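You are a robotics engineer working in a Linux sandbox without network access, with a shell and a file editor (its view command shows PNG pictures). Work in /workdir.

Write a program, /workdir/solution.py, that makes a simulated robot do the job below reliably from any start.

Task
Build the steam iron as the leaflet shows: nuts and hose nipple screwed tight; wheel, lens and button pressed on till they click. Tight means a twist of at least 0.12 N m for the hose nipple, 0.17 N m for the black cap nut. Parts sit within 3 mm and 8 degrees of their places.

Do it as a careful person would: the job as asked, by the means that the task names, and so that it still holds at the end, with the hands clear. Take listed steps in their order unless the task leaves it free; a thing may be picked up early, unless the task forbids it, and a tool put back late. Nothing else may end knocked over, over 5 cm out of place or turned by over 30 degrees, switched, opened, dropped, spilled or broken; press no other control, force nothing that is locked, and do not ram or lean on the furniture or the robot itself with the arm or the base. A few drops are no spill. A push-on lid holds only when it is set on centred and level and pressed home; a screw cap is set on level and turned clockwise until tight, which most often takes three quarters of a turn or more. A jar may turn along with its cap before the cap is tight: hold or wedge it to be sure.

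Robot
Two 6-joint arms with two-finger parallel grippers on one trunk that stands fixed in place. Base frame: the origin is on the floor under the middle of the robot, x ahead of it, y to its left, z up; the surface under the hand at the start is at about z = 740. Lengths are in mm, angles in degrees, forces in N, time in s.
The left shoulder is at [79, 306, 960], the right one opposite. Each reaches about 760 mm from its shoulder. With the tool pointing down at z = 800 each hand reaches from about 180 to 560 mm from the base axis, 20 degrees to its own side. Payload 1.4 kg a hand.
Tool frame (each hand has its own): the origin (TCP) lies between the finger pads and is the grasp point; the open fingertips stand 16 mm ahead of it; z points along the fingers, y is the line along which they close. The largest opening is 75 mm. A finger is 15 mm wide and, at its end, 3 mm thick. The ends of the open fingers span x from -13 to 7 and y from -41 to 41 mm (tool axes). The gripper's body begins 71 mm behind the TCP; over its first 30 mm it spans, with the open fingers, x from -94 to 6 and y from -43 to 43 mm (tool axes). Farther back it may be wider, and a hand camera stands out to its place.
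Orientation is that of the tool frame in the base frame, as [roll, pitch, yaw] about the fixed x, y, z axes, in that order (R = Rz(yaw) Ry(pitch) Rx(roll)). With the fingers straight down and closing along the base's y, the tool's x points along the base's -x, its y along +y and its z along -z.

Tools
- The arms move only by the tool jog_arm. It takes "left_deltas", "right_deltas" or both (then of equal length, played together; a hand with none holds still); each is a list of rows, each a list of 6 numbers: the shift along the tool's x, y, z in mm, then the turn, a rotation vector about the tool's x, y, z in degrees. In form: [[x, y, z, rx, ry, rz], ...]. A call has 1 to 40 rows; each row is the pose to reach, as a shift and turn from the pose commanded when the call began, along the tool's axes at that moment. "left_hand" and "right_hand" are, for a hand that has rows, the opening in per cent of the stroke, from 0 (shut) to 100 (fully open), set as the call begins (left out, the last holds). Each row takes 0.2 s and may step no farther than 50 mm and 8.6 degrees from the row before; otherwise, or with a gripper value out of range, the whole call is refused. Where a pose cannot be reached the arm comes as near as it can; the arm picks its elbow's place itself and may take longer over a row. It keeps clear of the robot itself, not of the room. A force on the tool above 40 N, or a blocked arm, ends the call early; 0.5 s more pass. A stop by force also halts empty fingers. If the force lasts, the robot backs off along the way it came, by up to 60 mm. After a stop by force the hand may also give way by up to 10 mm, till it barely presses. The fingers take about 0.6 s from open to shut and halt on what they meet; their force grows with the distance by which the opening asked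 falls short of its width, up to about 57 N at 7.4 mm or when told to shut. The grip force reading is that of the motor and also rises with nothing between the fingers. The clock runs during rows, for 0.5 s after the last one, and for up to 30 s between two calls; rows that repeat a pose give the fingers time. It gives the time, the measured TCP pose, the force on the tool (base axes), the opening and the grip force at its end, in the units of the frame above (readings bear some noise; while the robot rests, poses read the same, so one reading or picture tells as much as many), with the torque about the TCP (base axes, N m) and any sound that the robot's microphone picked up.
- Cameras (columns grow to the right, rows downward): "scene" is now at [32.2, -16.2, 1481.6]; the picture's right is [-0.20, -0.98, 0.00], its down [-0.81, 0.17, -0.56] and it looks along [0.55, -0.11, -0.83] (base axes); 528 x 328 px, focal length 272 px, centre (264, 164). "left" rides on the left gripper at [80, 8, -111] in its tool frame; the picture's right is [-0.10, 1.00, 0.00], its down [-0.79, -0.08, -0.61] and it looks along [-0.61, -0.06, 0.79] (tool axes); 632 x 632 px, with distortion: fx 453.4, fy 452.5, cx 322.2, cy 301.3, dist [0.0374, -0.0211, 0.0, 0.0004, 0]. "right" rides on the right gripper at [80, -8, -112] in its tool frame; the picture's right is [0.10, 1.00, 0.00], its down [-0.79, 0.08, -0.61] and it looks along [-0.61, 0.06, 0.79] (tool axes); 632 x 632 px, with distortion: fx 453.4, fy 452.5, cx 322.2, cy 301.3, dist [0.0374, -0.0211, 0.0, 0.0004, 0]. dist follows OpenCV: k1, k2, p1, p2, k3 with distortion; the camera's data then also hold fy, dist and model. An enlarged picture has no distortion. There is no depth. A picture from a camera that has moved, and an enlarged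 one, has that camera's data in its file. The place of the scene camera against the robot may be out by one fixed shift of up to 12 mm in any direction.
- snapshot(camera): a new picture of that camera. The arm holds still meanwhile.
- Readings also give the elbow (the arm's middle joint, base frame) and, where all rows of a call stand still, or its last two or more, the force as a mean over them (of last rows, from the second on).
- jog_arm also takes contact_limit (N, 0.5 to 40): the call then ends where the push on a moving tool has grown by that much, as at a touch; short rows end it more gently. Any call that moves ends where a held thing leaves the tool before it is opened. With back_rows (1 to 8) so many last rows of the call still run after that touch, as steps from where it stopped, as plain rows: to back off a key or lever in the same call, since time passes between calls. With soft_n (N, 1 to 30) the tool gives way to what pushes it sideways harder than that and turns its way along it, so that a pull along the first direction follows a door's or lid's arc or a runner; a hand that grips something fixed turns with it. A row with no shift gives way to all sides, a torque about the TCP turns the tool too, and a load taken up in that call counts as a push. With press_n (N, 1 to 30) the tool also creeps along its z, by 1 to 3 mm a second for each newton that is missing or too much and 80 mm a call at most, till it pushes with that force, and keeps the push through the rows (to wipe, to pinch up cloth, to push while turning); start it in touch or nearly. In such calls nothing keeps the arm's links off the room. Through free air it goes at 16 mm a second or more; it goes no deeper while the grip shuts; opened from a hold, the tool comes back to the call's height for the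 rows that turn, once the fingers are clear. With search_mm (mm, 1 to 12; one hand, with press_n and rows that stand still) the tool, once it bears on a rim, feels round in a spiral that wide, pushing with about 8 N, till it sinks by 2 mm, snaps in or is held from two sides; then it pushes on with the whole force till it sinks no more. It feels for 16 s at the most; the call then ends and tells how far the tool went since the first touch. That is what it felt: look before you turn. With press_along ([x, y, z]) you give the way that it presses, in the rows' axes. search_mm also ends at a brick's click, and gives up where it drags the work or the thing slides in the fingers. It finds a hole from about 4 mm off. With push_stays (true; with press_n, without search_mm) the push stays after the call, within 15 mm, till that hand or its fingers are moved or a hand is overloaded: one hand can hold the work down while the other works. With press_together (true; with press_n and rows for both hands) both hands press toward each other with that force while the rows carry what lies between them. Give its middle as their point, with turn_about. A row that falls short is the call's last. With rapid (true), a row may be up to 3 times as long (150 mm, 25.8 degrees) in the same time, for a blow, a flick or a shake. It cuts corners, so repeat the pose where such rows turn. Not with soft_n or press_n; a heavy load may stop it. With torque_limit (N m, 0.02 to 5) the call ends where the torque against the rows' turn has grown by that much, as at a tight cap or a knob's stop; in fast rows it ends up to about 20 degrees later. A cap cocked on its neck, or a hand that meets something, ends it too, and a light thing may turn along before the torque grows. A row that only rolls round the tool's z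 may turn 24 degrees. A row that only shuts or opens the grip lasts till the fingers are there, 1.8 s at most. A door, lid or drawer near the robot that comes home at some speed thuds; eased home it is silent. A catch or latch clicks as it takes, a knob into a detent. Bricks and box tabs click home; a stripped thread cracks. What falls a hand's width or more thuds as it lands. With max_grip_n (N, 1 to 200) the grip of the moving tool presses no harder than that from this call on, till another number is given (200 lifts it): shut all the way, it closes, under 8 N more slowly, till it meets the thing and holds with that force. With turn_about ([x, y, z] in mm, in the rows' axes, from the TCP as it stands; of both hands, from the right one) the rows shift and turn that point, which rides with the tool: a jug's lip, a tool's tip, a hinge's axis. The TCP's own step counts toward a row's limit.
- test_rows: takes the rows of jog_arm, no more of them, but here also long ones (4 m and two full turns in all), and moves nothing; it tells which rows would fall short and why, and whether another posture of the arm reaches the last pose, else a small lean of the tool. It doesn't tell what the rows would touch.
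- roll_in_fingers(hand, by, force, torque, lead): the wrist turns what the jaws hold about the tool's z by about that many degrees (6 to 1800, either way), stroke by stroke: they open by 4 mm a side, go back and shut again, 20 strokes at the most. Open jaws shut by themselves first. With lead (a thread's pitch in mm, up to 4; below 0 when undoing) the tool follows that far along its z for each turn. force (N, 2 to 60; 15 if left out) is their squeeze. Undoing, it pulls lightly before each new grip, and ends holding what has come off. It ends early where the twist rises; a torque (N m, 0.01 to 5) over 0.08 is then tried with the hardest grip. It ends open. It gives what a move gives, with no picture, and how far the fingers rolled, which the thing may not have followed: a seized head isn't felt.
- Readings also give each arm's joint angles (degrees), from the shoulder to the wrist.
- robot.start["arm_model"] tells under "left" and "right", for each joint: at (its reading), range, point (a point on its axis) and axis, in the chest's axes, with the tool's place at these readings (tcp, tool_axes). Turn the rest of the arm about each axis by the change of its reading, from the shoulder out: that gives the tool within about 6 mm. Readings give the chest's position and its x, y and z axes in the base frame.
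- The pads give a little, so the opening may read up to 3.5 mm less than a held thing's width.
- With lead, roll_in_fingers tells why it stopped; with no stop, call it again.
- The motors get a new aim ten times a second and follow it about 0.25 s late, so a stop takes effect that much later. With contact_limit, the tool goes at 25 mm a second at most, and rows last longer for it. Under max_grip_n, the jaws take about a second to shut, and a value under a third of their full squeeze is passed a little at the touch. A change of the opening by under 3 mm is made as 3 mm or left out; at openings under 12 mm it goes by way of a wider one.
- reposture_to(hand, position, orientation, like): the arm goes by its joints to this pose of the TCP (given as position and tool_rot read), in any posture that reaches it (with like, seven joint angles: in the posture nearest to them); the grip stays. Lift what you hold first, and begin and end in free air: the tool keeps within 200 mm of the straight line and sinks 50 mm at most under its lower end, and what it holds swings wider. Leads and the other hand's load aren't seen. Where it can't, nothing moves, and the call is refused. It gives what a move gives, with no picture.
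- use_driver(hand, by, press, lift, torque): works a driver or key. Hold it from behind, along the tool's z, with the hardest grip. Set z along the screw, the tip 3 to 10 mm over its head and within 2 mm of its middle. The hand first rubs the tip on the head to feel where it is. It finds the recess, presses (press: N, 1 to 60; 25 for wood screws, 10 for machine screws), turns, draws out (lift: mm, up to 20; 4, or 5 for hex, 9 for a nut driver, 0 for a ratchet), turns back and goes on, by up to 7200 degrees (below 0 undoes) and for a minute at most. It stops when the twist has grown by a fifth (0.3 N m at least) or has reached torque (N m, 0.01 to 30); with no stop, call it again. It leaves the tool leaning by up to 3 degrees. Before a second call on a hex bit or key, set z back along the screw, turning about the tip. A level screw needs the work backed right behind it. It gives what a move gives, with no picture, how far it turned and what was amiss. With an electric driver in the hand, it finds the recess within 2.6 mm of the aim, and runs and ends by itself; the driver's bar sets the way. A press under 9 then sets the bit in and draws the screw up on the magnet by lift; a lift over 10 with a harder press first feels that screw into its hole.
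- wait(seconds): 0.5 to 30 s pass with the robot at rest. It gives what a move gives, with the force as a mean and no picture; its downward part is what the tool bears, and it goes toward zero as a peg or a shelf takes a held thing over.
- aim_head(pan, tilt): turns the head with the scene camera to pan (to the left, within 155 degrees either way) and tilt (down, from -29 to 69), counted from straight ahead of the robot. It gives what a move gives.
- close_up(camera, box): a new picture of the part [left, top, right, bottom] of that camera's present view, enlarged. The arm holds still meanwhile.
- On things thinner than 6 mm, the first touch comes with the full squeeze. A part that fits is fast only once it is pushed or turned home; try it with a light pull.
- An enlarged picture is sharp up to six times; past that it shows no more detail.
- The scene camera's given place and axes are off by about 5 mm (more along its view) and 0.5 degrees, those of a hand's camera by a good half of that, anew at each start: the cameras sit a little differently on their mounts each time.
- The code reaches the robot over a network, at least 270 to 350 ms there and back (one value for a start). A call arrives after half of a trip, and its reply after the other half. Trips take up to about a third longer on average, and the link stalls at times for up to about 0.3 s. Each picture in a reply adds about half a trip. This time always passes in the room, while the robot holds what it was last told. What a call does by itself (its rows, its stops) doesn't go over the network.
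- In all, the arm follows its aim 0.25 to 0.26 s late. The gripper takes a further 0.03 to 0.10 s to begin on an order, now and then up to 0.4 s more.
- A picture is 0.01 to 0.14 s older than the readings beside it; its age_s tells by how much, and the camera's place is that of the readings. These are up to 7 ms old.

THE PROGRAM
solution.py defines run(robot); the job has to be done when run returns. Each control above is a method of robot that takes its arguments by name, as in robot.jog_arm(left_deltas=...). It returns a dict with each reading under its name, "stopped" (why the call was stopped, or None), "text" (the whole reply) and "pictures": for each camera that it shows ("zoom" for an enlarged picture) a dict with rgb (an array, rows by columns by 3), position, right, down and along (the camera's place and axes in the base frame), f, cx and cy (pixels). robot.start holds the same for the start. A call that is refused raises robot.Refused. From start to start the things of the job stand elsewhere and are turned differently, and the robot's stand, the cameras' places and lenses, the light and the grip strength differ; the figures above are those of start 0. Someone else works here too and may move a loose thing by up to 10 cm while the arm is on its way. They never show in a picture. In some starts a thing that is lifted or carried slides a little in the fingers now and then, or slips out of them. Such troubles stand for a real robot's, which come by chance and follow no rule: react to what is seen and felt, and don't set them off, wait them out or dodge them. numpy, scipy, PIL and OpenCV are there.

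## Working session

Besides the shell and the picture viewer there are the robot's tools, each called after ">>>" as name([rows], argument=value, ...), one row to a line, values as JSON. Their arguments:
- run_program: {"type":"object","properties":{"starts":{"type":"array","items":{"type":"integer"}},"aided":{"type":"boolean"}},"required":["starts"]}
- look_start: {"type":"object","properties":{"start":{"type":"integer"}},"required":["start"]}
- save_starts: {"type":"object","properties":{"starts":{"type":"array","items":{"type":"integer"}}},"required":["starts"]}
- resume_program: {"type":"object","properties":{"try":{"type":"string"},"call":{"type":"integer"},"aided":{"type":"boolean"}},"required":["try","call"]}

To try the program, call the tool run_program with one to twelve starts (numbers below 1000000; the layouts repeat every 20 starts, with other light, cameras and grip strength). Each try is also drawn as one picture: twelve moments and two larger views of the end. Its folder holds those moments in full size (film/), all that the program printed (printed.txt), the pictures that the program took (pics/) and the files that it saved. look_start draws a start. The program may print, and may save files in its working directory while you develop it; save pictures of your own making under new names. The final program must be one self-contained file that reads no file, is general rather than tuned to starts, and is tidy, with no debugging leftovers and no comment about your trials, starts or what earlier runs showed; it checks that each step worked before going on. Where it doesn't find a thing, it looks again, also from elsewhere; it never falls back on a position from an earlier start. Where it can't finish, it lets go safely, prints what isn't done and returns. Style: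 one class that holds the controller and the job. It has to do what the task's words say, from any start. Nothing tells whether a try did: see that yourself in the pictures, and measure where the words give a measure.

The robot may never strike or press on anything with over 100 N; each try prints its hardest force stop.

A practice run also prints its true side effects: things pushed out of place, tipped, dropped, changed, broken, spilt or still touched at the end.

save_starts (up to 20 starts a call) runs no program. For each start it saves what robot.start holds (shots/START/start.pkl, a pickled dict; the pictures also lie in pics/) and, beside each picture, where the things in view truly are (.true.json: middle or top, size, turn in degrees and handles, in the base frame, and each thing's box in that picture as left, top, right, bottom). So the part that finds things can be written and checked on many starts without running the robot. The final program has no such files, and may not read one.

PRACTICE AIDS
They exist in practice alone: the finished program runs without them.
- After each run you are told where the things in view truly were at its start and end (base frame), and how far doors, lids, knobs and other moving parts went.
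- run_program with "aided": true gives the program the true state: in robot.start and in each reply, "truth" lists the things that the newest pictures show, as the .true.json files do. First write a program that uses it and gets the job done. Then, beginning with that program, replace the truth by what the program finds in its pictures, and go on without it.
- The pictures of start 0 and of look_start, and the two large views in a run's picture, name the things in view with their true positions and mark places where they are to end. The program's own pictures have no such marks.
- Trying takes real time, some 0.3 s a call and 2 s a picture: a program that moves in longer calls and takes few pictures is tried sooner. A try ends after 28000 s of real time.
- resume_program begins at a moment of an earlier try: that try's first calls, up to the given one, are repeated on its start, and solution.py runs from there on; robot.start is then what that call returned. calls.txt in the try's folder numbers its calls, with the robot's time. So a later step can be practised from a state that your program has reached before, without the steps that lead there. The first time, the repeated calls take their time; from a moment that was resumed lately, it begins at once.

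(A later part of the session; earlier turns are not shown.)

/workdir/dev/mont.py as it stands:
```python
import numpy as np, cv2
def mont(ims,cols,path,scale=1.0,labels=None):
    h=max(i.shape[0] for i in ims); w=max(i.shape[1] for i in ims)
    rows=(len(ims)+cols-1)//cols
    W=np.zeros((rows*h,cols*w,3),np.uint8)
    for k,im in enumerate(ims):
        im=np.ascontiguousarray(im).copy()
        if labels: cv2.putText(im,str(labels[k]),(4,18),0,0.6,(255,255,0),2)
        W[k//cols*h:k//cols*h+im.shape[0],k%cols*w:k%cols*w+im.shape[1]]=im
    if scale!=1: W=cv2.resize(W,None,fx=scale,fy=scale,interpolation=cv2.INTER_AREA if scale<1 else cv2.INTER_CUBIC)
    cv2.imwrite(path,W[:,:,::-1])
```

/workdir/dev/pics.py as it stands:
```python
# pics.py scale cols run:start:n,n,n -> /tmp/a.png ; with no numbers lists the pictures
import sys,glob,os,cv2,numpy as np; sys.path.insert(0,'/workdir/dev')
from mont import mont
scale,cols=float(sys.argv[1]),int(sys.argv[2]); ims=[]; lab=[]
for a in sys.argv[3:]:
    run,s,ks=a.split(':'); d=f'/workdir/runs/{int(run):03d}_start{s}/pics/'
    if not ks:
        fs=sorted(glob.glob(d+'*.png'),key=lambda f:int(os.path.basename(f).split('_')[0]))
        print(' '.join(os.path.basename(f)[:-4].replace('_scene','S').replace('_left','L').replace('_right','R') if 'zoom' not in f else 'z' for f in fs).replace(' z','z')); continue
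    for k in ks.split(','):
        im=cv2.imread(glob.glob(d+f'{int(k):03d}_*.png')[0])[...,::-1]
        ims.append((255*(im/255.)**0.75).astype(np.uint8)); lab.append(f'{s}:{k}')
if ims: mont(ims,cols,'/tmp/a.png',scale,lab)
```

```bash
cd /workdir; grep -nE "c(7[0-9]|8[0-9]|9[0-9]|1[0-9][0-9]) " runs/030_start131/log.txt | grep -vE "drive|hover|load moved" | cut -c1-260 | head -70; python3 dev/pics.py 1 3 030:131: 2>&1 | head -60 | cut -c1-200 | paste -sd' ' | cut -c1-2500
```

```text
90: 178.4 c74   look 15 2.2s [0.7] left hand moved [-0.46 -1.91 -1.4  -0.15 -0.13  0.09] sole0:0.61/23 cove0:0.68/27 plat0:0.74/118 elem0:0.70/371 ther0:0.50/57 nut 0:0.56/37 nut 0:0.63/49 spac0:0.59/39 spac0:0.81/18 fuse0:0.63/33
92: 187.9 c76   look 16 0.1s [0.66] left hand moved [-3.67 -5.1   1.4  -0.63 -0.91  0.01] plat0:0.73/50 elem0:0.66/254
96: 196.3 c80 rake [795.59 230.78 739.99] [-77.66   7.31   0.  ] 2 [(2, 34, 9), (4, 15, 8), (6, 15, 7), (8, 15, 6), (10, 15, 5)] 6
102: 211.1 c88   look 17 0.6s [0.62 0.8 ] left hand moved [-6.41  1.16 -5.   -0.1   0.53 -0.08] elem0:0.63/236 ther0:0.55/55 elem1:0.60/403 ther1:0.62/92 elem2:0.80/57
106: 217.1 c93   look 18 0.7s [0.35 0.77] left hand moved [ 0.41  0.56 -3.49 -0.15 -0.05 -0.01] elem0:0.66/226 ther0:0.33/33 elem1:0.64/394 ther1:0.35/56 elem2:0.77/63
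108: 217.1 c93   look 19 0.4s [0.35 0.77] left hand moved [ 0.41  0.56 -3.49 -0.15 -0.05 -0.01] elem0:0.66/226 ther0:0.33/33 elem1:0.64/394 ther1:0.35/56 elem2:0.77/63
110: 217.1 c93   look 20 0.6s [0.62 0.76] left hand moved [-0.14 -0.21  3.37 -0.14 -0.32  0.03] elem0:0.66/233 ther0:0.52/65 elem1:0.65/394 ther1:0.62/109 elem2:0.76/63
123: 245.3 c107   look 21 0.4s [0.62] left hand moved [1.27 0.03 1.08 0.28 0.33 0.4 ] elem0:0.56/221 ther0:0.56/31 elem1:0.51/379 ther1:0.62/52 elem2:0.59/98 ther2:0.39/17
126: 259.1 c109   look 22 0.2s [0.61] left hand moved [-0.63  2.17 -1.5   0.32  0.01  0.28] cove0:0.63/90 elem0:0.61/207 ther0:0.58/55
131: 266.8 c114   look 23 0.8s [0.67] left hand moved [-1.29 -0.57 -0.51  0.16 -0.09 -0.01] cove0:0.37/127 elem0:0.67/285 ther0:0.57/52
132: 266.8 c114 way element 0 2.09 right 0 0
135: 281.6 c117   look 24 0.9s [0.77] right hand moved [-15.45   2.88   2.56   1.23  -1.29  -3.04] sole0:0.85/212 cove0:0.77/85 hand0:0.80/22 elem0:0.77/372 post0:0.81/54 post0:0.79/49 wash0:0.70/30 wash0:0.66/30
137: 285.5 c119   look 25 0.4s [0.81] right hand moved [-0.14 -0.42 -0.82 -0.11  0.    0.  ] cove0:0.79/34 elem0:0.81/413 post0:0.84/58 post0:0.84/39 wash0:0.77/17
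141: 297.2 c124   look 26 0.5s [0.8  0.78] right hand moved [-0.69 -0.32 -1.46  0.11 -0.02  0.06] sole0:0.80/257 cove0:0.77/313 hand0:0.83/132 elem0:0.78/393 ther0:0.67/63 post0:0.84/45 post0:0.82/50
148: 309.7 c132   look 27 0.8s [0.84 0.82] right hand moved [-2.37 -1.13 -0.17 -0.01 -0.28  0.15] sole0:0.75/346 cove0:0.80/112 hand0:0.77/111 elem0:0.79/381 post0:0.84/83 sole1:0.84/295 elem1:0.78/669 sole2:0.80/328 hand2:0.80/49 elem2:0.82/174 whee2:0.34/17 
154: 318.4 c138   look 28 0.7s [0.83 0.85] right hand moved [ 0.33  0.03  0.22 -0.01 -0.17  0.04] sole0:0.73/340 cove0:0.79/119 hand0:0.78/111 elem0:0.78/381 post0:0.84/84 sole1:0.83/288 elem1:0.78/669 sole2:0.81/320 hand2:0.79/49 elem2:0.85/173 whee2:0.44/18 
159: 324.4 c143   look 29 1.6s [0.85 0.8 ] right hand moved [ 0.11 -0.22  0.44  0.29  0.01  0.01] sole0:0.77/411 cove0:0.84/62 hand0:0.75/105 elem0:0.79/334 post0:0.84/82 sole1:0.85/400 elem1:0.80/586 sole2:0.83/359 hand2:0.76/41 elem2:0.63/135 whee2:0.55/11 p
161: 324.4 c143 entered element 4.79 [[0.3, -1.5, 4.2], [0.3, -1.2, 3.1]] False
162: 324.4 c143 seated element 4.21 False
165: 331.9 c149   look 30 0.9s [0.84 0.83] right hand moved [ 0.06 -0.21  0.08 -0.25  0.33 -0.22] sole0:0.80/337 cove0:0.76/291 hand0:0.81/133 ther0:0.66/63 post0:0.83/46 post0:0.83/50 elem0:0.80/333 sole1:0.84/578 elem1:0.83/580 sole2:0.84/424 hand2:0.80/24 w
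166: 331.9 c149 check element 0 0.73 [ 0.59 -0.2 ] False
167: 331.9 c149 way plate 1 3.40 left 22 0
170: 347.9 c152   look 31 0.8s [0.78] left hand moved [ 5.34 -0.72  1.25 -0.45 -0.44  0.34] plat0:0.78/329 whee0:0.67/35 nut 0:0.77/27 nut 0:0.71/23 spac0:0.68/41 butt0:0.80/70 fuse0:0.47/60
174: 360.4 c157   look 32 0.5s [0.81 0.64] left hand moved [ 1.02  4.89 -3.85  0.15 -0.13  0.28] sole0:0.80/121 cove0:0.61/188 plat0:0.64/343 hand0:0.63/64 wash0:0.52/21 wash0:0.56/21 elem0:0.82/50
179: 367.2 c163   look 33 1.1s [0.85 0.77] left hand moved [ 0.    1.99  0.59 -0.05  0.11  0.06] sole0:0.81/126 cove0:0.61/209 plat0:0.63/343 hand0:0.68/65 post0:0.76/11 wash0:0.52/21 elem0:0.72/50 sole1:0.85/64 plat1:0.69/507 hand1:0.79/25 post1:0.81/19 wash1
187: 380.2 c171   look 34 1.2s [0.84 0.77] left hand moved [ 0.36 -0.13  0.26 -0.2  -0.19 -0.04] sole0:0.80/122 cove0:0.61/217 plat0:0.64/343 hand0:0.69/67 post0:0.77/9 wash0:0.61/21 elem0:0.74/50 sole1:0.84/54 plat1:0.68/508 hand1:0.74/29 post1:0.79/13 wash1:
191: 385.1 c175   look 35 3.7s [0.85 0.77] left hand moved [-0.11  0.46  0.02  0.1   0.14  0.02] sole0:0.81/127 cove0:0.61/211 plat0:0.64/343 hand0:0.69/67 post0:0.77/11 wash0:0.60/21 elem0:0.71/50 sole1:0.85/63 plat1:0.69/510 hand1:0.73/25 post1:0.81/19 wash1
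195: 390.1 c179   look 36 1.3s [0.85 0.74] left hand moved [ 0.35 -0.11 -0.01 -0.1  -0.09 -0.02] sole0:0.81/123 cove0:0.64/216 plat0:0.65/343 hand0:0.71/67 post0:0.77/9 wash0:0.53/21 elem0:0.72/50 sole1:0.85/56 plat1:0.69/510 hand1:0.76/29 post1:0.81/15 wash1:
200: 396.6 c184   look 37 2.3s [0.82 0.72] left hand moved [-0.1   0.09 -0.02  0.1   0.   -0.04] sole0:0.80/151 cove0:0.60/184 plat0:0.61/319 hand0:0.69/63 post0:0.57/11 wash0:0.70/20 wash0:0.56/21 elem0:0.71/39 sole1:0.77/118 plat1:0.67/467 hand1:0.78/19 post
202: 396.6 c184 entered plate 12.39 [[0.9, -0.3, 106.1], [0.9, -0.5, 106.2]] False
204: 404.8 c185 seated plate 31.80 False
207: 409.7 c191   look 38 1.5s [0.73 0.69] left hand moved [0.69 0.69 0.24 0.11 0.09 0.14] sole0:0.71/230 cove0:0.58/203 hand0:0.65/63 post0:0.72/38 post0:0.76/30 wash0:0.60/23 wash0:0.56/21 elem0:0.71/153 plat0:0.69/122 sole1:0.72/403 hand1:0.69/23 post1:0.73
208: 409.7 c191 check plate 1 0.39 [-0.69 -0.16] False
209: 409.7 c191 way fuse 2 1.11 left 1 4
211: 421.1 c193   look 39 0.3s [0.3] left hand moved [ 2.13  0.38  0.14 -0.35 -0.23 -0.09] whee0:0.68/187 lens0:0.78/59 butt0:0.71/58 fuse0:0.30/49
212: 421.1 c193   look 40 0.3s [0.1] left hand moved [ 2.23 -0.38  0.05 -0.4  -0.19 -0.14] whee0:0.68/187 lens0:0.78/58 butt0:0.72/58 fuse0:0.10/44
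213: 421.1 c196   look 41 0.6s [0.28] left hand moved [ 1.06  0.52  0.74 -0.02 -0.1   0.17] whee0:0.68/187 lens0:0.79/58 butt0:0.77/57 fuse0:0.28/49 fuse1:0.21/134 sole2:0.78/61 whee2:0.77/89 nut 2:0.00/11 spac2:0.77/25 lens2:0.77/34 butt2:0.75/37 fuse2:0.40/2
214: 421.1 c196   look 42 0.8s [0.07] left hand moved [ 0.94  0.33  0.41  0.14 -0.13  0.05] whee0:0.67/187 lens0:0.79/58 butt0:0.77/57 fuse0:0.07/87 fuse1:0.06/237 sole2:0.78/61 whee2:0.77/89 nut 2:0.00/11 spac2:0.77/25 lens2:0.77/34 butt2:0.75/37 fuse2:0.17/2
215: 421.1 c196 SETBACK 2 the fuse is not seen where it was ('take', 'fuse', 'left', np.int64(1)) 
000S 000L 000R 010Szzzzzz 019L 021L 041L 044L 047L 048Lzz 057Szzzzzz 066L 068Lzz 072Lzz 078L 085L 092L 095L 106Lzz 112Lzz 128Lzz 133L 138L 142R 144R 150R 157Rzz 163Rzz 169Rzz 175Rzz 181L 186L 191Lzz 1
```

View /workdir/runs/030_start131/film.png

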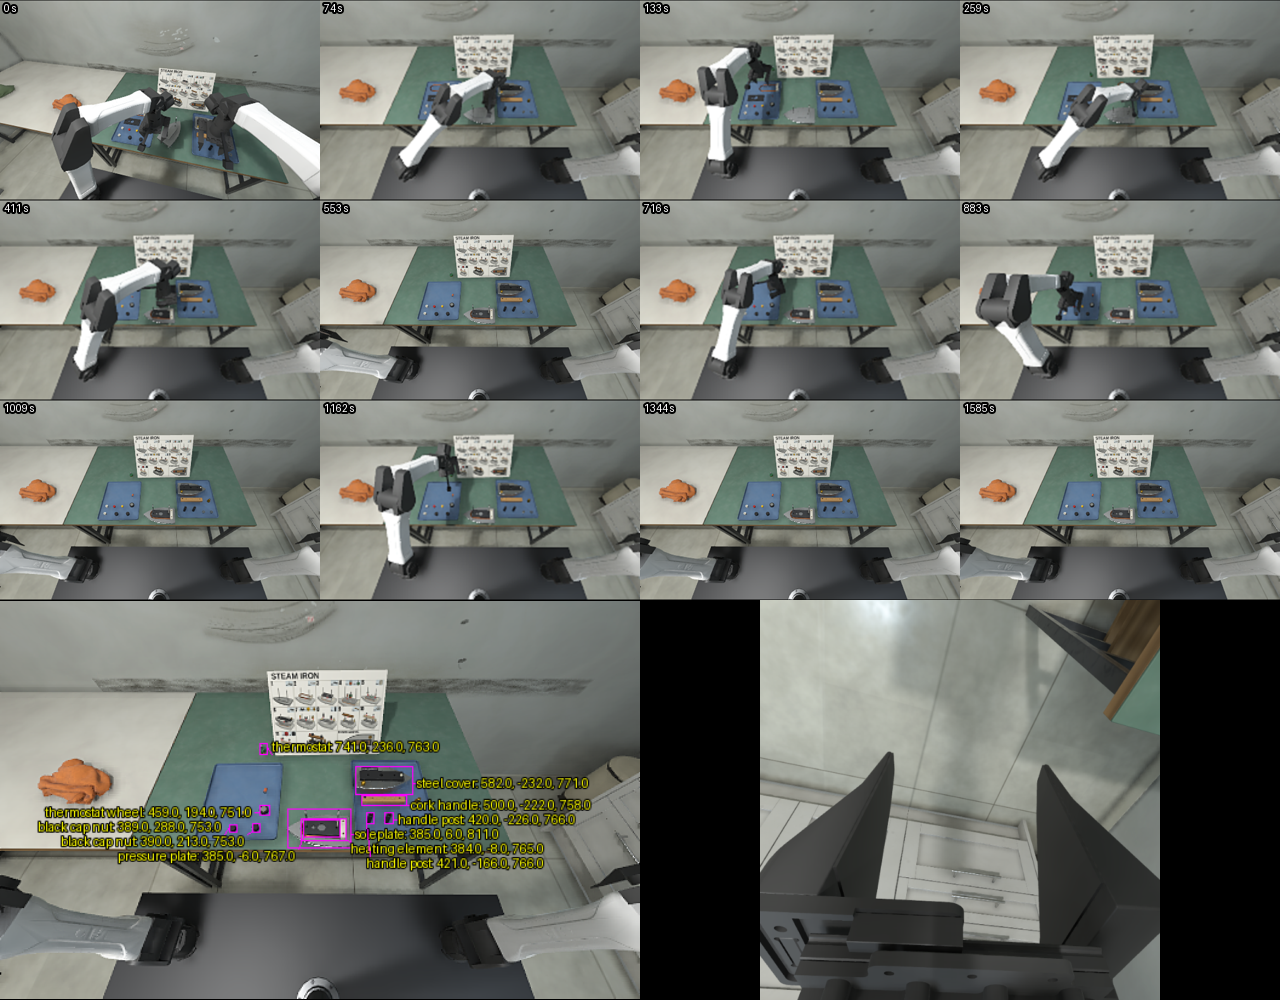

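```bash
cd /workdir; cat dev/show.py dev/pics.py; python3 dev/show.py 0.8 1 030:131:31,41
```

```text
# show.py out_scale cols run:look ...   -> /tmp/a.png
import sys,glob,cv2; sys.path.insert(0,'/workdir/dev')
from mont import mont
scale,cols=float(sys.argv[1]),int(sys.argv[2]); ims=[]; lab=[]
for a in sys.argv[3:]:
    run,s,ks=a.split(':')
    for k in ks.split(','):
        ims.append(cv2.imread(f'/workdir/runs/{int(run):03d}_start{s}/look{int(k):03d}.jpg')[...,::-1]); lab.append(f'{s}:{k}')
mont(ims,cols,'/tmp/a.png',scale,lab)
# pics.py scale cols run:start:n,n,n -> /tmp/a.png ; with no numbers lists the pictures
import sys,glob,os,cv2,numpy as np; sys.path.insert(0,'/workdir/dev')
from mont import mont
scale,cols=float(sys.argv[1]),int(sys.argv[2]); ims=[]; lab=[]
for a in sys.argv[3:]:
    run,s,ks=a.split(':'); d=f'/workdir/runs/{int(run):03d}_start{s}/pics/'
    if not ks:
        fs=sorted(glob.glob(d+'*.png'),key=lambda f:int(os.path.basename(f).split('_')[0]))
        print(' '.join(os.path.basename(f)[:-4].replace('_scene','S').replace('_left','L').replace('_right','R') if 'zoom' not in f else 'z' for f in fs).replace(' z','z')); continue
    for k in ks.split(','):
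        im=cv2.imread(glob.glob(d+f'{int(k):03d}_*.png')[0])[...,::-1]
        ims.append((255*(im/255.)**0.75).astype(np.uint8)); lab.append(f'{s}:{k}')
if ims: mont(ims,cols,'/tmp/a.png',scale,lab)
```

View /tmp/a.png

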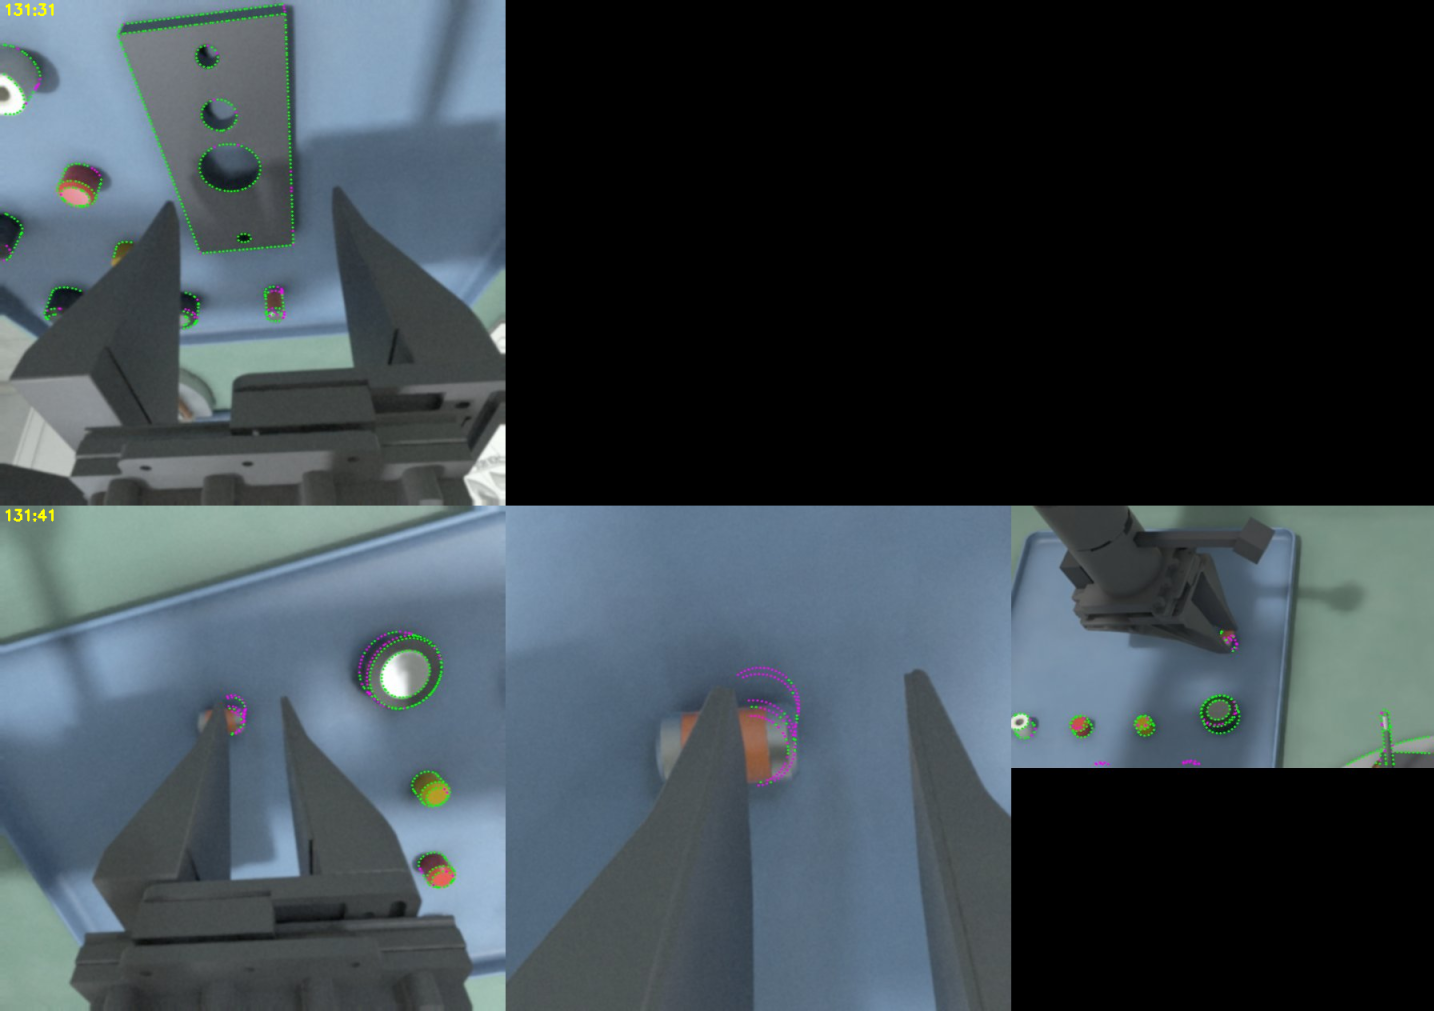

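```bash
cd /workdir; cat src/b_shapes.py src/e_parts.py; ls dev; grep -n "exam" dev/*.py | head
```

```text
# ----------------------------------------------------------------------------- shapes

def line_samples(a, b):
    count = max(int(np.linalg.norm(b - a) / 0.7 + 0.37), 1)
    return a + np.outer((np.arange(count) + 0.5) / count, b - a), np.tile(unit(b - a), (count, 1))


def make_shape(points=(), directions=(), cones=(), hulls=()):
    """Edge samples, cone pieces (for contours), convex solids (for hiding and clearance) and points on their edges."""
    solids, skin = [], [np.zeros((0, 3))]
    for corners in hulls:
        hull = ConvexHull(corners)
        planes = np.unique(hull.equations.round(5), axis=0)
        centre = (np.min(corners, 0) + np.max(corners, 0)) / 2
        solids.append((planes[:, :3], planes[:, 3], centre, np.linalg.norm(corners - centre, axis=1).max()))
        for face, others, plane in zip(hull.simplices, hull.neighbors, hull.equations):
            for k in np.flatnonzero(hull.equations[others, :3] @ plane[:3] < 0.999):
                a, b = corners[np.delete(face, k)]
                skin.append(np.linspace(a, b, int(np.linalg.norm(b - a) / 4) + 2))
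    skin = np.vstack(skin)
    skin = skin[np.unique(np.round(skin / 3), axis=0, return_index=True)[1]]
    return {'points': np.reshape(points, (-1, 3)), 'directions': np.reshape(directions, (-1, 3)), 'cones': list(cones),
            'solids': solids, 'hulls': list(hulls), 'skin': skin, 'margin': 0.6}


def join(*shapes):
    joined = {key: np.vstack([s[key] for s in shapes]) for key in ('points', 'directions', 'skin')}
    return dict(joined, margin=0.6,
                **{key: [x for s in shapes for x in s[key]] for key in ('cones', 'solids', 'hulls')})


def wire(corners, closed=False):
    corners = np.asarray(corners, float)
    ends = np.roll(corners, -1, 0) if closed else corners[1:]
    lines = [line_samples(a, b) for a, b in zip(corners, ends)]
    return make_shape(*(np.vstack([line[k] for line in lines]) for k in (0, 1)))


def circle(r, z, count, x=0.0, y=0.0):
    angle = np.arange(count) * 2 * np.pi / count
    return np.c_[x + r * np.cos(angle), y + r * np.sin(angle), np.full(count, z)]


def ring(r, z, x=0.0, y=0.0):
    count = 24 + 12 * int(r / 1.9 + 0.37)
    return make_shape(circle(r, z, count, x, y), np.cross(UP, circle(1, 0, count)))


def lathe(profile, x=0.0, y=0.0, creases=None):
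    """A turned piece from its (radius, height) profile; creases picks the corners that show as rings."""
    rings = [ring(*profile[k], x, y) for k in (range(len(profile)) if creases is None else creases)]
    walls = [(a, b) for a, b in zip(profile, profile[1:]) if b[1] - a[1] > 0.3]
    return join(*rings, make_shape(cones=[(pose((x, y, 0)), a, b) for a, b in walls],
                                   hulls=[np.vstack([circle(*a, 20, x, y), circle(*b, 20, x, y)]) for a, b in walls]))


def rod(a, b, r):
    a, b = np.asarray(a, float), np.asarray(b, float)
    axis, length = unit(b - a), np.linalg.norm(b - a)
    T = pose(a, np.c_[UP, np.cross(axis, UP), axis])
    return make_shape(cones=[(T, (r, 0), (r, length))],
                      hulls=[apply(T, np.vstack([circle(r, 0, 12), circle(r, length, 12)]))])


def raised(outline, z):
    return np.c_[outline, np.full(len(outline), z)]


def mirrored(half):
    """A closed outline from its half with y >= 0."""
    return np.array(list(half) + [(x, -y) for x, y in half[::-1] if y > 0], float)


def slab(outline, z0, z1, foot=True, uprights=()):
    top, bottom = raised(outline, z1), raised(outline, z0)
    return join(wire(top, True), *([wire(bottom, True)] if foot else []),
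                *(wire([bottom[k], top[k]]) for k in uprights), make_shape(hulls=[np.vstack([top, bottom])]))


def block(x0, x1, half, z0, z1, foot=True):
    return slab(mirrored([(x0, half), (x1, half)]), z0, z1, foot, range(4))


def bar(x0, x1, half, height, radius):
    """A box with rounded edges, of which only the contours show."""
    low, high = np.array([x0, -half, 0]) + radius, np.array([x1, half, height]) - radius
    corners = np.array([(x, y, z) for z in (low[2], high[2])
                        for x, y in ((low[0], low[1]), (high[0], low[1]), (high[0], high[1]), (low[0], high[1]))])
    rods = [rod(corners[k], corners[k // 4 * 4 + (k + 1) % 4], radius) for k in range(8)]
    uprights = [lathe([(radius, low[2]), (radius, high[2])], x, y, ()) for x, y, _ in corners[:4]]
    ball = radius * unit(np.array([(x, y, z) for x in (-1, 0, 1) for y in (-1, 0, 1) for z in (-1, 0, 1)], float))
    return make_shape(cones=join(*rods, *uprights)['cones'], hulls=[(corners[:, None] + ball).reshape(-1, 3)])


# ----------------------------------------------------------------------------- the parts
# Each part stands on z = 0. The long ones have their origin between the studs and x towards the heel.

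TABLE, TRAY_FLOOR, TRAY_RIM = 740.0, 744.0, 756.0
STUD_X, STUD_TOP = 47.5, 141.6
SOLE_TOP, PAD_TOP, PLATE_TOP, STRIP_TOP, POST_TOP, HANDLE_TOP = 14.0, 23.0, 31.0, 59.8, 104.8, 126.8
FUSE_X, LENS_X, BUTTON_X, STUB = -25.9, -70.4, -74.3, (66.6, 34.8)


def hull_outline(nose, corner, heel, half_widths):
    return mirrored([(nose, 0)] + list(zip((-100, -80, -60, -40, -20, 0, 20, 45, 70, corner, heel), half_widths)))


def stud_holes(r, z):
    return join(ring(r, z, -STUD_X), ring(r, z, STUD_X))


def soleplate_shape():
    outline = hull_outline(-115.7, 87.6, 91.4, (12.8, 26.5, 37.3, 45.5, 50.9, 54.0, 54.9, 54.5, 53.5, 52.0, 48.1))
    bend = [(-40.5 - 21.3 * np.cos(a), 21.3 * np.sin(a)) for a in np.linspace(0, np.pi / 2, 5)]
    pad = mirrored(bend + [(57.9, 21.3)])
    stud = [(2.9, PAD_TOP), (2.9, 120.0), (2.9, STUD_TOP - 0.9), (2.0, STUD_TOP)]
    return join(slab(outline, 2.0, SOLE_TOP), slab(pad, SOLE_TOP, PAD_TOP, False),
                *(lathe(stud, x, creases=(0, 1, 3)) for x in (-STUD_X, STUD_X)))


def element_shape():
    bend = [(-40.5 - 27.75 * np.sin(a), 27.75 * np.cos(a), 3.9) for a in np.linspace(0, np.pi, 9)]
    tube = [(60, 27.75, 3.9), *bend, (60, -27.75, 3.9)]
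    return join(*(rod(a, b, 4.0) for a, b in zip(tube, tube[1:])), block(60, 75.8, 33, 0, 18.7),
                *(lathe([(2.9, 18.7), (2.9, 21.1)], 68, y) for y in (-22, 22)))


def plate_shape():
    shape = join(block(-57.35, 57.35, 25.85, 0.3, 7.8), stud_holes(3.5, 7.8), ring(6.5, 7.8, FUSE_X), ring(12.95, 7.8))
    sides = [((s * 11, s * 57.35), (-25.85, 25.85)) for s in (1, -1)]
    sides += [((-57.35, 57.35), (s * 12, s * 25.85)) for s in (1, -1)]
    return dict(shape, solids=make_shape(hulls=[cuboid(xs, ys, (0.3, 7.8)) for xs, ys in sides])['solids'])


def cover_shape():
    outline = hull_outline(-111.0, 84.9, 88.7, (9.3, 23.0, 33.6, 42.5, 48.0, 51.1, 52.1, 51.6, 50.7, 49.4, 45.6))
    label = raised([(7.5, -42.9), (67.4, -42.9), (67.4, -27.1), (7.5, -27.1)], 35.5)
    return join(slab(outline, 0, 35.5, False), block(-79.2, 77.3, 18.85, 35.5, 45.3), wire(label, True),
                stud_holes(3.8, 45.3), ring(5.85, 45.3), lathe([(4, 45.3), (4, 50.2), (2.9, 51.4)], LENS_X),
                lathe([(7.7, 35.5), (7.7, 45.8), (3.85, 45.8), (3.85, 53.5), (3, 54.6)], *STUB, creases=(0, 1, 2, 4)))


SHAPES = {
    'soleplate': soleplate_shape(),
    'element': element_shape(),
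    'plate': plate_shape(),
    'cover': cover_shape(),
    'handle': join(bar(-85.4, 67.3, 13.9, 22, 4.6), stud_holes(3.5, 22), stud_holes(3.5, 0),
                   lathe([(4, 22), (4, 27), (3.1, 28)], BUTTON_X)),
    'fuse': lathe([(5.9, 0.6), (5.9, 4), (5.7, 4), (5.7, 16.8), (5.9, 16.8), (5.9, 19.7), (5, 20.9)],
                  creases=(0, 1, 4, 5, 6)),
    'thermostat': lathe([(12.45, 0), (12.45, 5.5), (12.45, 18.6), (11.6, 19.4), (4.5, 19.4), (4.5, 36.8), (3, 36.8),
                         (3, 44), (2, 45)], creases=(0, 1, 2, 4, 5, 8)),
    'spacer': join(lathe([(8, 0), (8, 15.5)]), ring(3.5, 14.8), ring(3.5, 0)),
    'wheel': join(lathe([(15.5, 0), (15.5, 12.3), (14.7, 13.7)]), ring(9.85, 14), ring(3.2, 0)),
    'lens': join(lathe([(7, 0), (7, 10.8), (5, 12.9)]), ring(4.2, 0)),
    'nipple': join(lathe([(10.1, 0), (10.1, 12), (5.15, 12), (5.15, 21), (6.2, 22), (6.2, 26.9), (4.6, 28.6)],
                         creases=(0, 1, 2, 4, 5, 6)), ring(2.1, 28.6), ring(4.2, 0)),
    'post': join(lathe([(8.45, 0), (8.45, 45)]), ring(3.5, 44.5), ring(3.5, 0)),
    'washer': join(lathe([(9.3, 0), (9.3, 2.6)]), ring(3.5, 2.6), ring(3.5, 0)),
    'nut': join(lathe([(11.2, 0), (11.2, 15.6), (8.5, 18.2)]), ring(3.3, 0)),
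    'button': join(lathe([(7.7, 0), (7.7, 11), (5.75, 13)]), ring(4.2, 0)),
}
D.pkl
D2.pkl
cal_elem.py
cal_finger.py
cal_parts.py
cal_sole.py
calib.py
common.py
dims.py
exam.py
exam2.py
exam3.py
final_a.py
finger.py
kin.py
lib.py
m.sh
maps.pkl
maps2.py
mk_maps.py
mock.py
mont.py
offline.py
pics.py
play.py
play2.py
play3.py
play4.py
rect.py
refit.py
refit2.py
replay.py
sag.py
show.py
state.py
stats.py
t_survey.py
t_survey2.py
wrap.py
dev/exam.py:3:    d=f'/workdir/runs/{int(run):03d}_start{s}'; L=pickle.load(open(f'{d}/exam{int(k):02d}.pkl','rb'))
dev/exam2.py:1:from exam import *
dev/exam3.py:1:# the real examine + set_upright planning on a saved exam
dev/exam3.py:7:    d=f'/workdir/runs/{int(run):03d}_start{s}'; L=pickle.load(open(f'{d}/exam{int(k):02d}.pkl','rb'))
dev/exam3.py:34:        if j.examine(L['name'],L['guesses']):
dev/final_a.py:1701:                    if self.examine(name, [guess[1:] for guess in guesses[:60]]):
dev/final_a.py:1706:    def examine(self, name, guesses):
dev/final_a.py:1754:                    self.examine(name, guesses)
dev/mock.py:31:    def examine(s,name,g): print('   examine',name,s.where(name)[:3,3].round(),round(np.degrees(S.yaw_of(s.where(name))))); s.disturbed.discard(name); return True
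```

```bash
cd /workdir; cat src/c_vision.py; grep -nE " c15[0-9] " runs/030_start131/log.txt | cut -c1-260
```

```text
# ----------------------------------------------------------------------------- fitting shapes to pictures

def world_pose(frames, name):
    """frames maps a name to (parent, pose in the parent); the base frame is None."""
    if name is None:
        return np.eye(4)
    parent, T = frames[name]
    return world_pose(frames, parent) @ T


def lineage(frames, name):
    return [] if name is None else [name] + lineage(frames, frames[name][0])


def make_view(picture, frame):
    """An undistorted picture with its colour gradients; frame names its camera."""
    f = np.array([picture['f'], picture.get('fy', picture['f'])])
    centre = np.array([picture['cx'], picture['cy']]) - 0.5
    image = np.asarray(picture['rgb'], np.float32)
    if 'dist' in picture:
        lens = np.array([[f[0], 0, centre[0]], [0, f[1], centre[1]], [0, 0, 1]])
        distortion = np.asarray(picture['dist'], float)
        maps = cv2.initUndistortRectifyMap(lens, distortion, None, lens, image.shape[1::-1], cv2.CV_32FC2)
        image = sample(image, maps[0])
    image = cv2.GaussianBlur(image, (0, 0), 1.0)
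    gx, gy = (cv2.Sobel(image, cv2.CV_32F, dx, 1 - dx, scale=1 / 8) for dx in (1, 0))
    noise = float(np.median(np.sqrt((gx * gx).sum(2))))
    return {'frame': frame, 'image': image, 'gx': gx, 'gy': gy, 'floor': max(3.0 * noise, 0.8),
            'f': f, 'centre': centre, 'size': np.array(image.shape[1::-1])}


def project(view, camera, points):
    local = (np.asarray(points, float) - camera[:3, 3]) @ camera[:3, :3]
    return view['centre'] + view['f'] * local[..., :2] / np.maximum(local[..., 2:], 1e-3), local


def sample(image, uv):
    return cv2.remap(image, uv[..., 0].astype(np.float32), uv[..., 1].astype(np.float32), cv2.INTER_LINEAR,
                     borderMode=cv2.BORDER_REPLICATE)


def outline_of(shape, eye):
    """Points and directions of a shape's creases and of its contours as seen from eye."""
    points, directions = [shape['points']], [shape['directions']]
    for T, (r0, z0), (r1, z1) in shape['cones']:
        e = (eye - T[:3, 3]) @ T[:3, :3]
        cosine = (r0 + (r1 - r0) / (z1 - z0) * (e[2] - z0)) / max(np.hypot(e[0], e[1]), 1e-6)
        if abs(cosine) < 1:
            for angle in np.arctan2(e[1], e[0]) + np.array([-1, 1]) * np.arccos(cosine):
                c, s = np.cos(angle), np.sin(angle)
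                p, d = line_samples(*apply(T, [(r0 * c, r0 * s, z0), (r1 * c, r1 * s, z1)]))
                points.append(p)
                directions.append(d)
    return np.vstack(points), np.vstack(directions)


def blocked(shape, eye, points, margin):
    """Which points lie behind one of the shape's convex solids, grown by margin; the eye's own housing hides none."""
    hidden = np.zeros(len(points), bool)
    rays = points - eye
    for normals, offsets, centre, radius in shape['solids']:
        along = np.clip(rays @ (centre - eye) / (rays * rays).sum(1), 0, 1)
        passing = np.linalg.norm(eye + along[:, None] * rays - centre, axis=1)
        near = np.flatnonzero(~hidden & (passing < radius + margin))
        if len(near) and (normals @ eye + offsets).max() > 20:
            slope = rays[near] @ normals.T
            t = (margin - offsets - normals @ eye) / np.where(np.abs(slope) < 1e-9, 1e-9, slope)
            hidden[near] = np.where(slope < 0, t, 0).max(1).clip(0) < np.where(slope >= 0, t, 1).min(1).clip(None, 1)
    return hidden


def hidden_points(frames, shapes, eye, points, own=None):
    """Which world points the bodies hide from eye; what may shift against own hides a little more."""
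    hidden = np.zeros(len(points), bool)
    for name, shape in shapes.items():
        back = inverse(world_pose(frames, name))
        together = own is not None and lineage(frames, name)[-1] == lineage(frames, own)[-1]
        margin = -0.15 if together else shape['margin']
        hidden[~hidden] = blocked(shape, apply(back, eye), apply(back, points[~hidden]), margin)
    return hidden


def model_edges(frames, shapes, view, name, spacing=5.0):
    """The visible edge samples of a body, thinned out: their points and directions in its own frame."""
    camera, T = world_pose(frames, view['frame']), world_pose(frames, name)
    points, directions = outline_of(shapes[name], apply(inverse(T), camera[:3, 3]))
    uv, local = project(view, camera, apply(T, points))
    keep = np.flatnonzero((local[:, 2] > 20) & (uv > 4).all(1) & (uv < view['size'] - 5).all(1))
    keep = keep[~hidden_points(frames, shapes, camera[:3, 3], apply(T, points[keep]), name)]
    step = project(view, camera, apply(T, points[keep] + 0.1 * directions[keep]))[0] - uv[keep]
    travelled = np.cumsum(np.minimum(np.linalg.norm(np.diff(uv[keep], axis=0, prepend=0), axis=1), spacing))
    first = np.diff(travelled // spacing, prepend=-1) > 0
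    keep = keep[first & (np.linalg.norm(step, axis=1) * local[keep, 2] > 0.03 * view['f'][0])]
    return points[keep], directions[keep]


def edge_geometry(frames, view, name, points, directions):
    """Pixels, pixel normals, world points and the pixel shift along the normal for each mm that a point moves."""
    camera, T = world_pose(frames, view['frame']), world_pose(frames, name)
    world = apply(T, points)
    uv, local = project(view, camera, world)
    tangent = unit(project(view, camera, apply(T, points + 0.1 * directions))[0] - uv)
    normal = np.c_[-tangent[:, 1], tangent[:, 0]]
    scaled = normal * view['f'] / local[:, 2:]
    lever = np.c_[scaled, -(scaled * local[:, :2]).sum(1) / local[:, 2]] @ camera[:3, :3].T
    return uv, normal, world, lever


def edge_candidates(view, uv, normal, reach):
    """Offsets along each normal at which the picture has an edge of that direction, and how clear it is (0 to 1)."""
    steps = np.arange(-reach - 1.0, reach + 2.0)
    tangent = np.c_[normal[:, 1], -normal[:, 0]]
    line = uv[:, None] + steps[None, :, None] * normal[:, None]
    gx, gy = (sum(sample(view[g], line + k * tangent[:, None]) for k in (-1.5, 0, 1.5)) / 3 for g in ('gx', 'gy'))
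    across, along = (np.linalg.norm(gx * v[:, None, None, 0] + gy * v[:, None, None, 1], axis=2)
                     for v in (normal, tangent))
    before, here, after = across[:, :-2], across[:, 1:-1], across[:, 2:]
    peak = (here > before) & (here >= after) & (here > view['floor']) & (along[:, 1:-1] < 0.5 * here)
    offsets = steps[1:-1] + np.where(peak, 0.5 * (before - after) / np.minimum(before - 2 * here + after, -1e-6), 0)
    return offsets, peak * (here - view['floor']) / (here + 2.0 * view['floor'])


def edge_maps(view):
    """Half-size maps of how clear an edge is, for eight directions of its normal."""
    if 'maps' not in view:
        gx, gy = (cv2.resize(view[g], None, fx=0.5, fy=0.5, interpolation=cv2.INTER_AREA) for g in ('gx', 'gy'))
        xx, xy, yy = (gx * gx).sum(2), (gx * gy).sum(2), (gy * gy).sum(2)
        strength = np.sqrt(xx + yy)
        clear = np.clip(strength - 0.7 * view['floor'], 0, None) / (strength + 2.0 * view['floor'])
        direction = np.arctan2(2 * xy, xx - yy)
        maps = [clear * np.clip(np.cos(direction - k * np.pi / 4), 0, 1) ** 4 for k in range(8)]
        view['maps'] = [cv2.GaussianBlur(m, (0, 0), 0.8) - 0.7 * cv2.GaussianBlur(m, (0, 0), 4.0) for m in maps]
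    return view['maps']


def best_shift(view, uv, normal, reach, spins, growths):
    """Shifts, spins and scales the samples till they lie best on edges; gives the score and the pixels moved so."""
    r = int(reach / 2) + 1
    pad = 2 * r + 90
    maps = [np.pad(m, pad) for m in edge_maps(view)]
    stride = len(uv) // 400 + 1
    middle, best = uv.mean(0), (-np.inf, uv)
    distance = np.hypot(*np.mgrid[-r:r + 1, -r:r + 1]) / r
    for spin, growth in itertools.product(spins, growths):
        moved = middle + (1 + growth) * (uv - middle) @ turn(2, spin)[:2, :2].T
        bins = np.round((np.arctan2(normal[:, 1], normal[:, 0]) + spin) * 8 / np.pi).astype(int) % 8
        score = np.zeros((2 * r + 1, 2 * r + 1), np.float32)
        for k, (u, v) in zip(bins[::stride], np.round((moved[::stride] - 0.5) / 2).astype(int) + pad):
            score += maps[k][v - r:v + r + 1, u - r:u + r + 1]
        score *= (1 - 0.2 * distance ** 2) / len(bins[::stride])
        v, u = np.unravel_index(score.argmax(), score.shape)
        if score[v, u] > best[0]:
            best = (score[v, u], moved + 2.0 * np.array([u - r, v - r]))
    return best


def edge_jacobian(frames, free, view, name, world, lever):
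    """How the samples move along their normals with the twists of the free frames."""
    J = np.zeros((len(world), 6 * len(free)))
    for k, frame in enumerate(free):
        sign = (frame in lineage(frames, name)) - (frame in lineage(frames, view['frame']))
        if sign:
            T = world_pose(frames, frame)
            J[:, 6 * k:6 * k + 6] = sign * np.c_[lever @ T[:3, :3], np.cross(world - T[:3, 3], lever) @ T[:3, :3]]
    return J


def spread(*sizes):
    """A covariance from three spreads in mm and three in degrees."""
    return np.diag(np.r_[sizes[:3], np.radians(sizes[3:])] ** 2 + 1e-10)


# The widths within which an edge counts, in pixels and in mm, narrowing from round to round.
ROUNDS = ((6.0, 0.8), (3.5, 0.5), (2.0, 0.2), (1.2, 0.08))


def fit(frames, shapes, sights, free, searches=()):
    """Moves the free frames so that the bodies' edges lie on those of the pictures.

    sights lists (view, body); free maps a frame to the covariance of its present pose, in its own axes;
    searches lists (view, bodies) that are first matched as a whole, one after the other, as far as they are unsure.
    Gives the new frames, the share and number of samples on an edge for each sight, and the new covariances.
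    """
    start, frames = frames, dict(frames)
    prior = block_diag(*(np.linalg.inv(doubt) for doubt in free.values()))
    state, doubt = np.zeros(len(prior)), np.linalg.inv(prior)

    def solve(rows):
        H, g = prior, -prior @ state
        for J, target, weight in rows:
            H = H + J.T @ (J * weight[:, None])
            g = g + J.T @ (target * weight)
        return np.linalg.solve(H, g), np.linalg.inv(H)

    def advance(step):
        state[:] += step
        for k, frame in enumerate(free):
            frames[frame] = (start[frame][0], start[frame][1] @ twist_pose(state[6 * k:6 * k + 6]))

    def linearise(view, name, edges):
        uv, normal, world, lever = edge_geometry(frames, view, name, *edges)
        return uv, normal, edge_jacobian(frames, free, view, name, world, lever), np.linalg.norm(lever, axis=1)

    goals = {}
    for view, names in searches:
        seen = [(name, model_edges(frames, shapes, view, name)) for name in names]
        if sum(len(edges[0]) for _, edges in seen) <= 12:
            continue
        uv, normal, J, _ = map(np.concatenate, zip(*(linearise(view, name, edges) for name, edges in seen)))
        arm = uv - uv.mean(0)
        plane = np.c_[normal, arm[:, 0] * normal[:, 1] - arm[:, 1] * normal[:, 0], (arm * normal).sum(1)]
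        moves = np.linalg.solve(plane.T @ plane + np.diag([1, 1, 1e4, 1e4]), plane.T @ J)
        unsure = 3 * np.sqrt(np.diag(moves @ doubt @ moves.T))
        steps = np.arange(-6, 7) / np.linalg.norm(arm, axis=1).max() * 4
        score, moved = best_shift(view, uv, normal, np.clip(unsure[:2].max(), 8, 130),
                                  steps[np.abs(steps) <= unsure[2]], steps[np.abs(steps) <= min(0.8 * unsure[3], 0.15)])
        if score < 0.05:
            continue
        for (name, edges), goal in zip(seen, np.split(moved, np.cumsum([len(edges[0]) for _, edges in seen]))):
            goals[id(view), name] = (view, name, edges, goal, min(20 / len(uv), 0.5) / (1 if len(names) == 1 else 10))
        for _ in range(2):
            rows = []
            for seen_in, name, edges, goal, weight in goals.values():
                uv, normal, J, scale = linearise(seen_in, name, edges)
                rows.append((J, ((goal - uv) * normal).sum(1), weight / (9 + scale ** 2)))
            step, doubt = solve(rows)
            advance(step)

    for pixels, mm in ROUNDS:
        seen = [model_edges(frames, shapes, view, name) for view, name in sights]
        for _ in range(4):
            found = []
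            for (view, name), edges in zip(sights, seen):
                uv, normal, J, scale = linearise(view, name, edges)
                width = np.hypot(pixels, mm * scale)
                candidates = edge_candidates(view, uv, normal, int(2.5 * width.max()) + 2) if len(uv) else (J, J)
                found.append((J, *candidates, width, scale))
            step = np.zeros(len(state))
            for _ in range(3):
                rows, support = [], []
                for J, offsets, clarity, width, scale in found:
                    match = clarity * np.exp(-0.5 * ((offsets - (J @ step)[:, None]) / width[:, None]) ** 2)
                    total = match.sum(1)
                    share = total / (total + 0.12)
                    target = (match * offsets).sum(1) / np.maximum(total, 1e-9)
                    rows.append((J, target, share / (0.4 * width ** 2 + (0.2 * scale) ** 2)))
                    support.append((float(share.mean()) if len(share) else 0.0, len(share)))
                step, doubt = solve(rows)
            advance(step)
            if all(np.abs(J @ step / width).max(initial=0) < 0.3 for J, _, _, width, _ in found):
                break
    return frames, support, {frame: doubt[6 * k:6 * k + 6, 6 * k:6 * k + 6] for k, frame in enumerate(free)}


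def share_found(frames, sights, support, body, camera=None):
    """How much of the outline of a body, with all that it bears, lies on edges in the (camera's) best picture."""
    totals = {}
    for (view, name), (share, count) in zip(sights, support):
        if body in lineage(frames, name) and camera in (None, view['frame']):
            totals[id(view)] = totals.get(id(view), 0) + np.array([share * count, count])
    return max((found / count for found, count in totals.values() if count > 14), default=0.0)
168: 339.4 c150    drive right 20 left deg [-0.2, 0.18, -0.28, 0.16, -0.11, -0.11] mm [-0.01 -0.3   0.29] F [3.9, -7.1, 1.8] w 23.40 q [-72, 17, 92, 72, 1, 2]
169: 347.9 c151    drive left 36 left deg [0.11, 0.47, -0.73, 0.74, -0.16, 0.23] mm [-0.66  3.13 -0.27] F [0.3, -0.2, 2.7] w 62.90 q [3, 55, 68, 60, 16, 89]
170: 347.9 c152   look 31 0.8s [0.78] left hand moved [ 5.34 -0.72  1.25 -0.45 -0.44  0.34] plat0:0.78/329 whee0:0.67/35 nut 0:0.77/27 nut 0:0.71/23 spac0:0.68/41 butt0:0.80/70 fuse0:0.47/60
171: 351.2 c153    drive left 4 left deg [-0.07, -0.21, 0.17, -0.16, 0.06, -0.05] mm [-0.03 -0.6   0.8 ] F [10.5, 0.5, -1.3] w 62.90 q [3, 55, 71, 58, 15, 89]
172: 353.0 c154    drive left 4 left deg [-0.07, -0.17, 0.19, -0.27, 0.06, -0.09] mm [ 0.35 -0.5   0.83] F [0.2, -0.2, 3.8] w 62.90 q [3, 56, 72, 56, 15, 89]
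173: 360.4 c156    drive left 22 left deg [-0.02, -1.07, 0.18, -0.26, -0.07, 0.12] mm [1.57 0.24 6.77] F [11.2, -7.6, -0.9] w 51.50 q [-41, 41, 64, 72, 12, 48]
174: 360.4 c157   look 32 0.5s [0.81 0.64] left hand moved [ 1.02  4.89 -3.85  0.15 -0.13  0.28] sole0:0.80/121 cove0:0.61/188 plat0:0.64/343 hand0:0.63/64 wash0:0.52/21 wash0:0.56/21 elem0:0.82/50
175: 360.4 c157      load moved [-0.07 -0.06 -0.3   0.01 -0.16 -0.14]
176: 363.4 c158    drive left 4 left deg [-0.01, -0.32, -0.16, -0.49, -0.28, 0.01] mm [ 4.19 -0.41  2.95] F [-10.0, 11.5, -7.8] w 51.50 q [-41, 42, 61, 74, 13, 48]
177: 365.2 c159    drive left 4 left deg [-0.01, -0.98, 0.69, -0.11, -0.05, 0.01] mm [-1.69  1.05  4.08] F [10.0, -8.4, -0.3] w 51.50 q [-41, 42, 64, 68, 13, 48]
```

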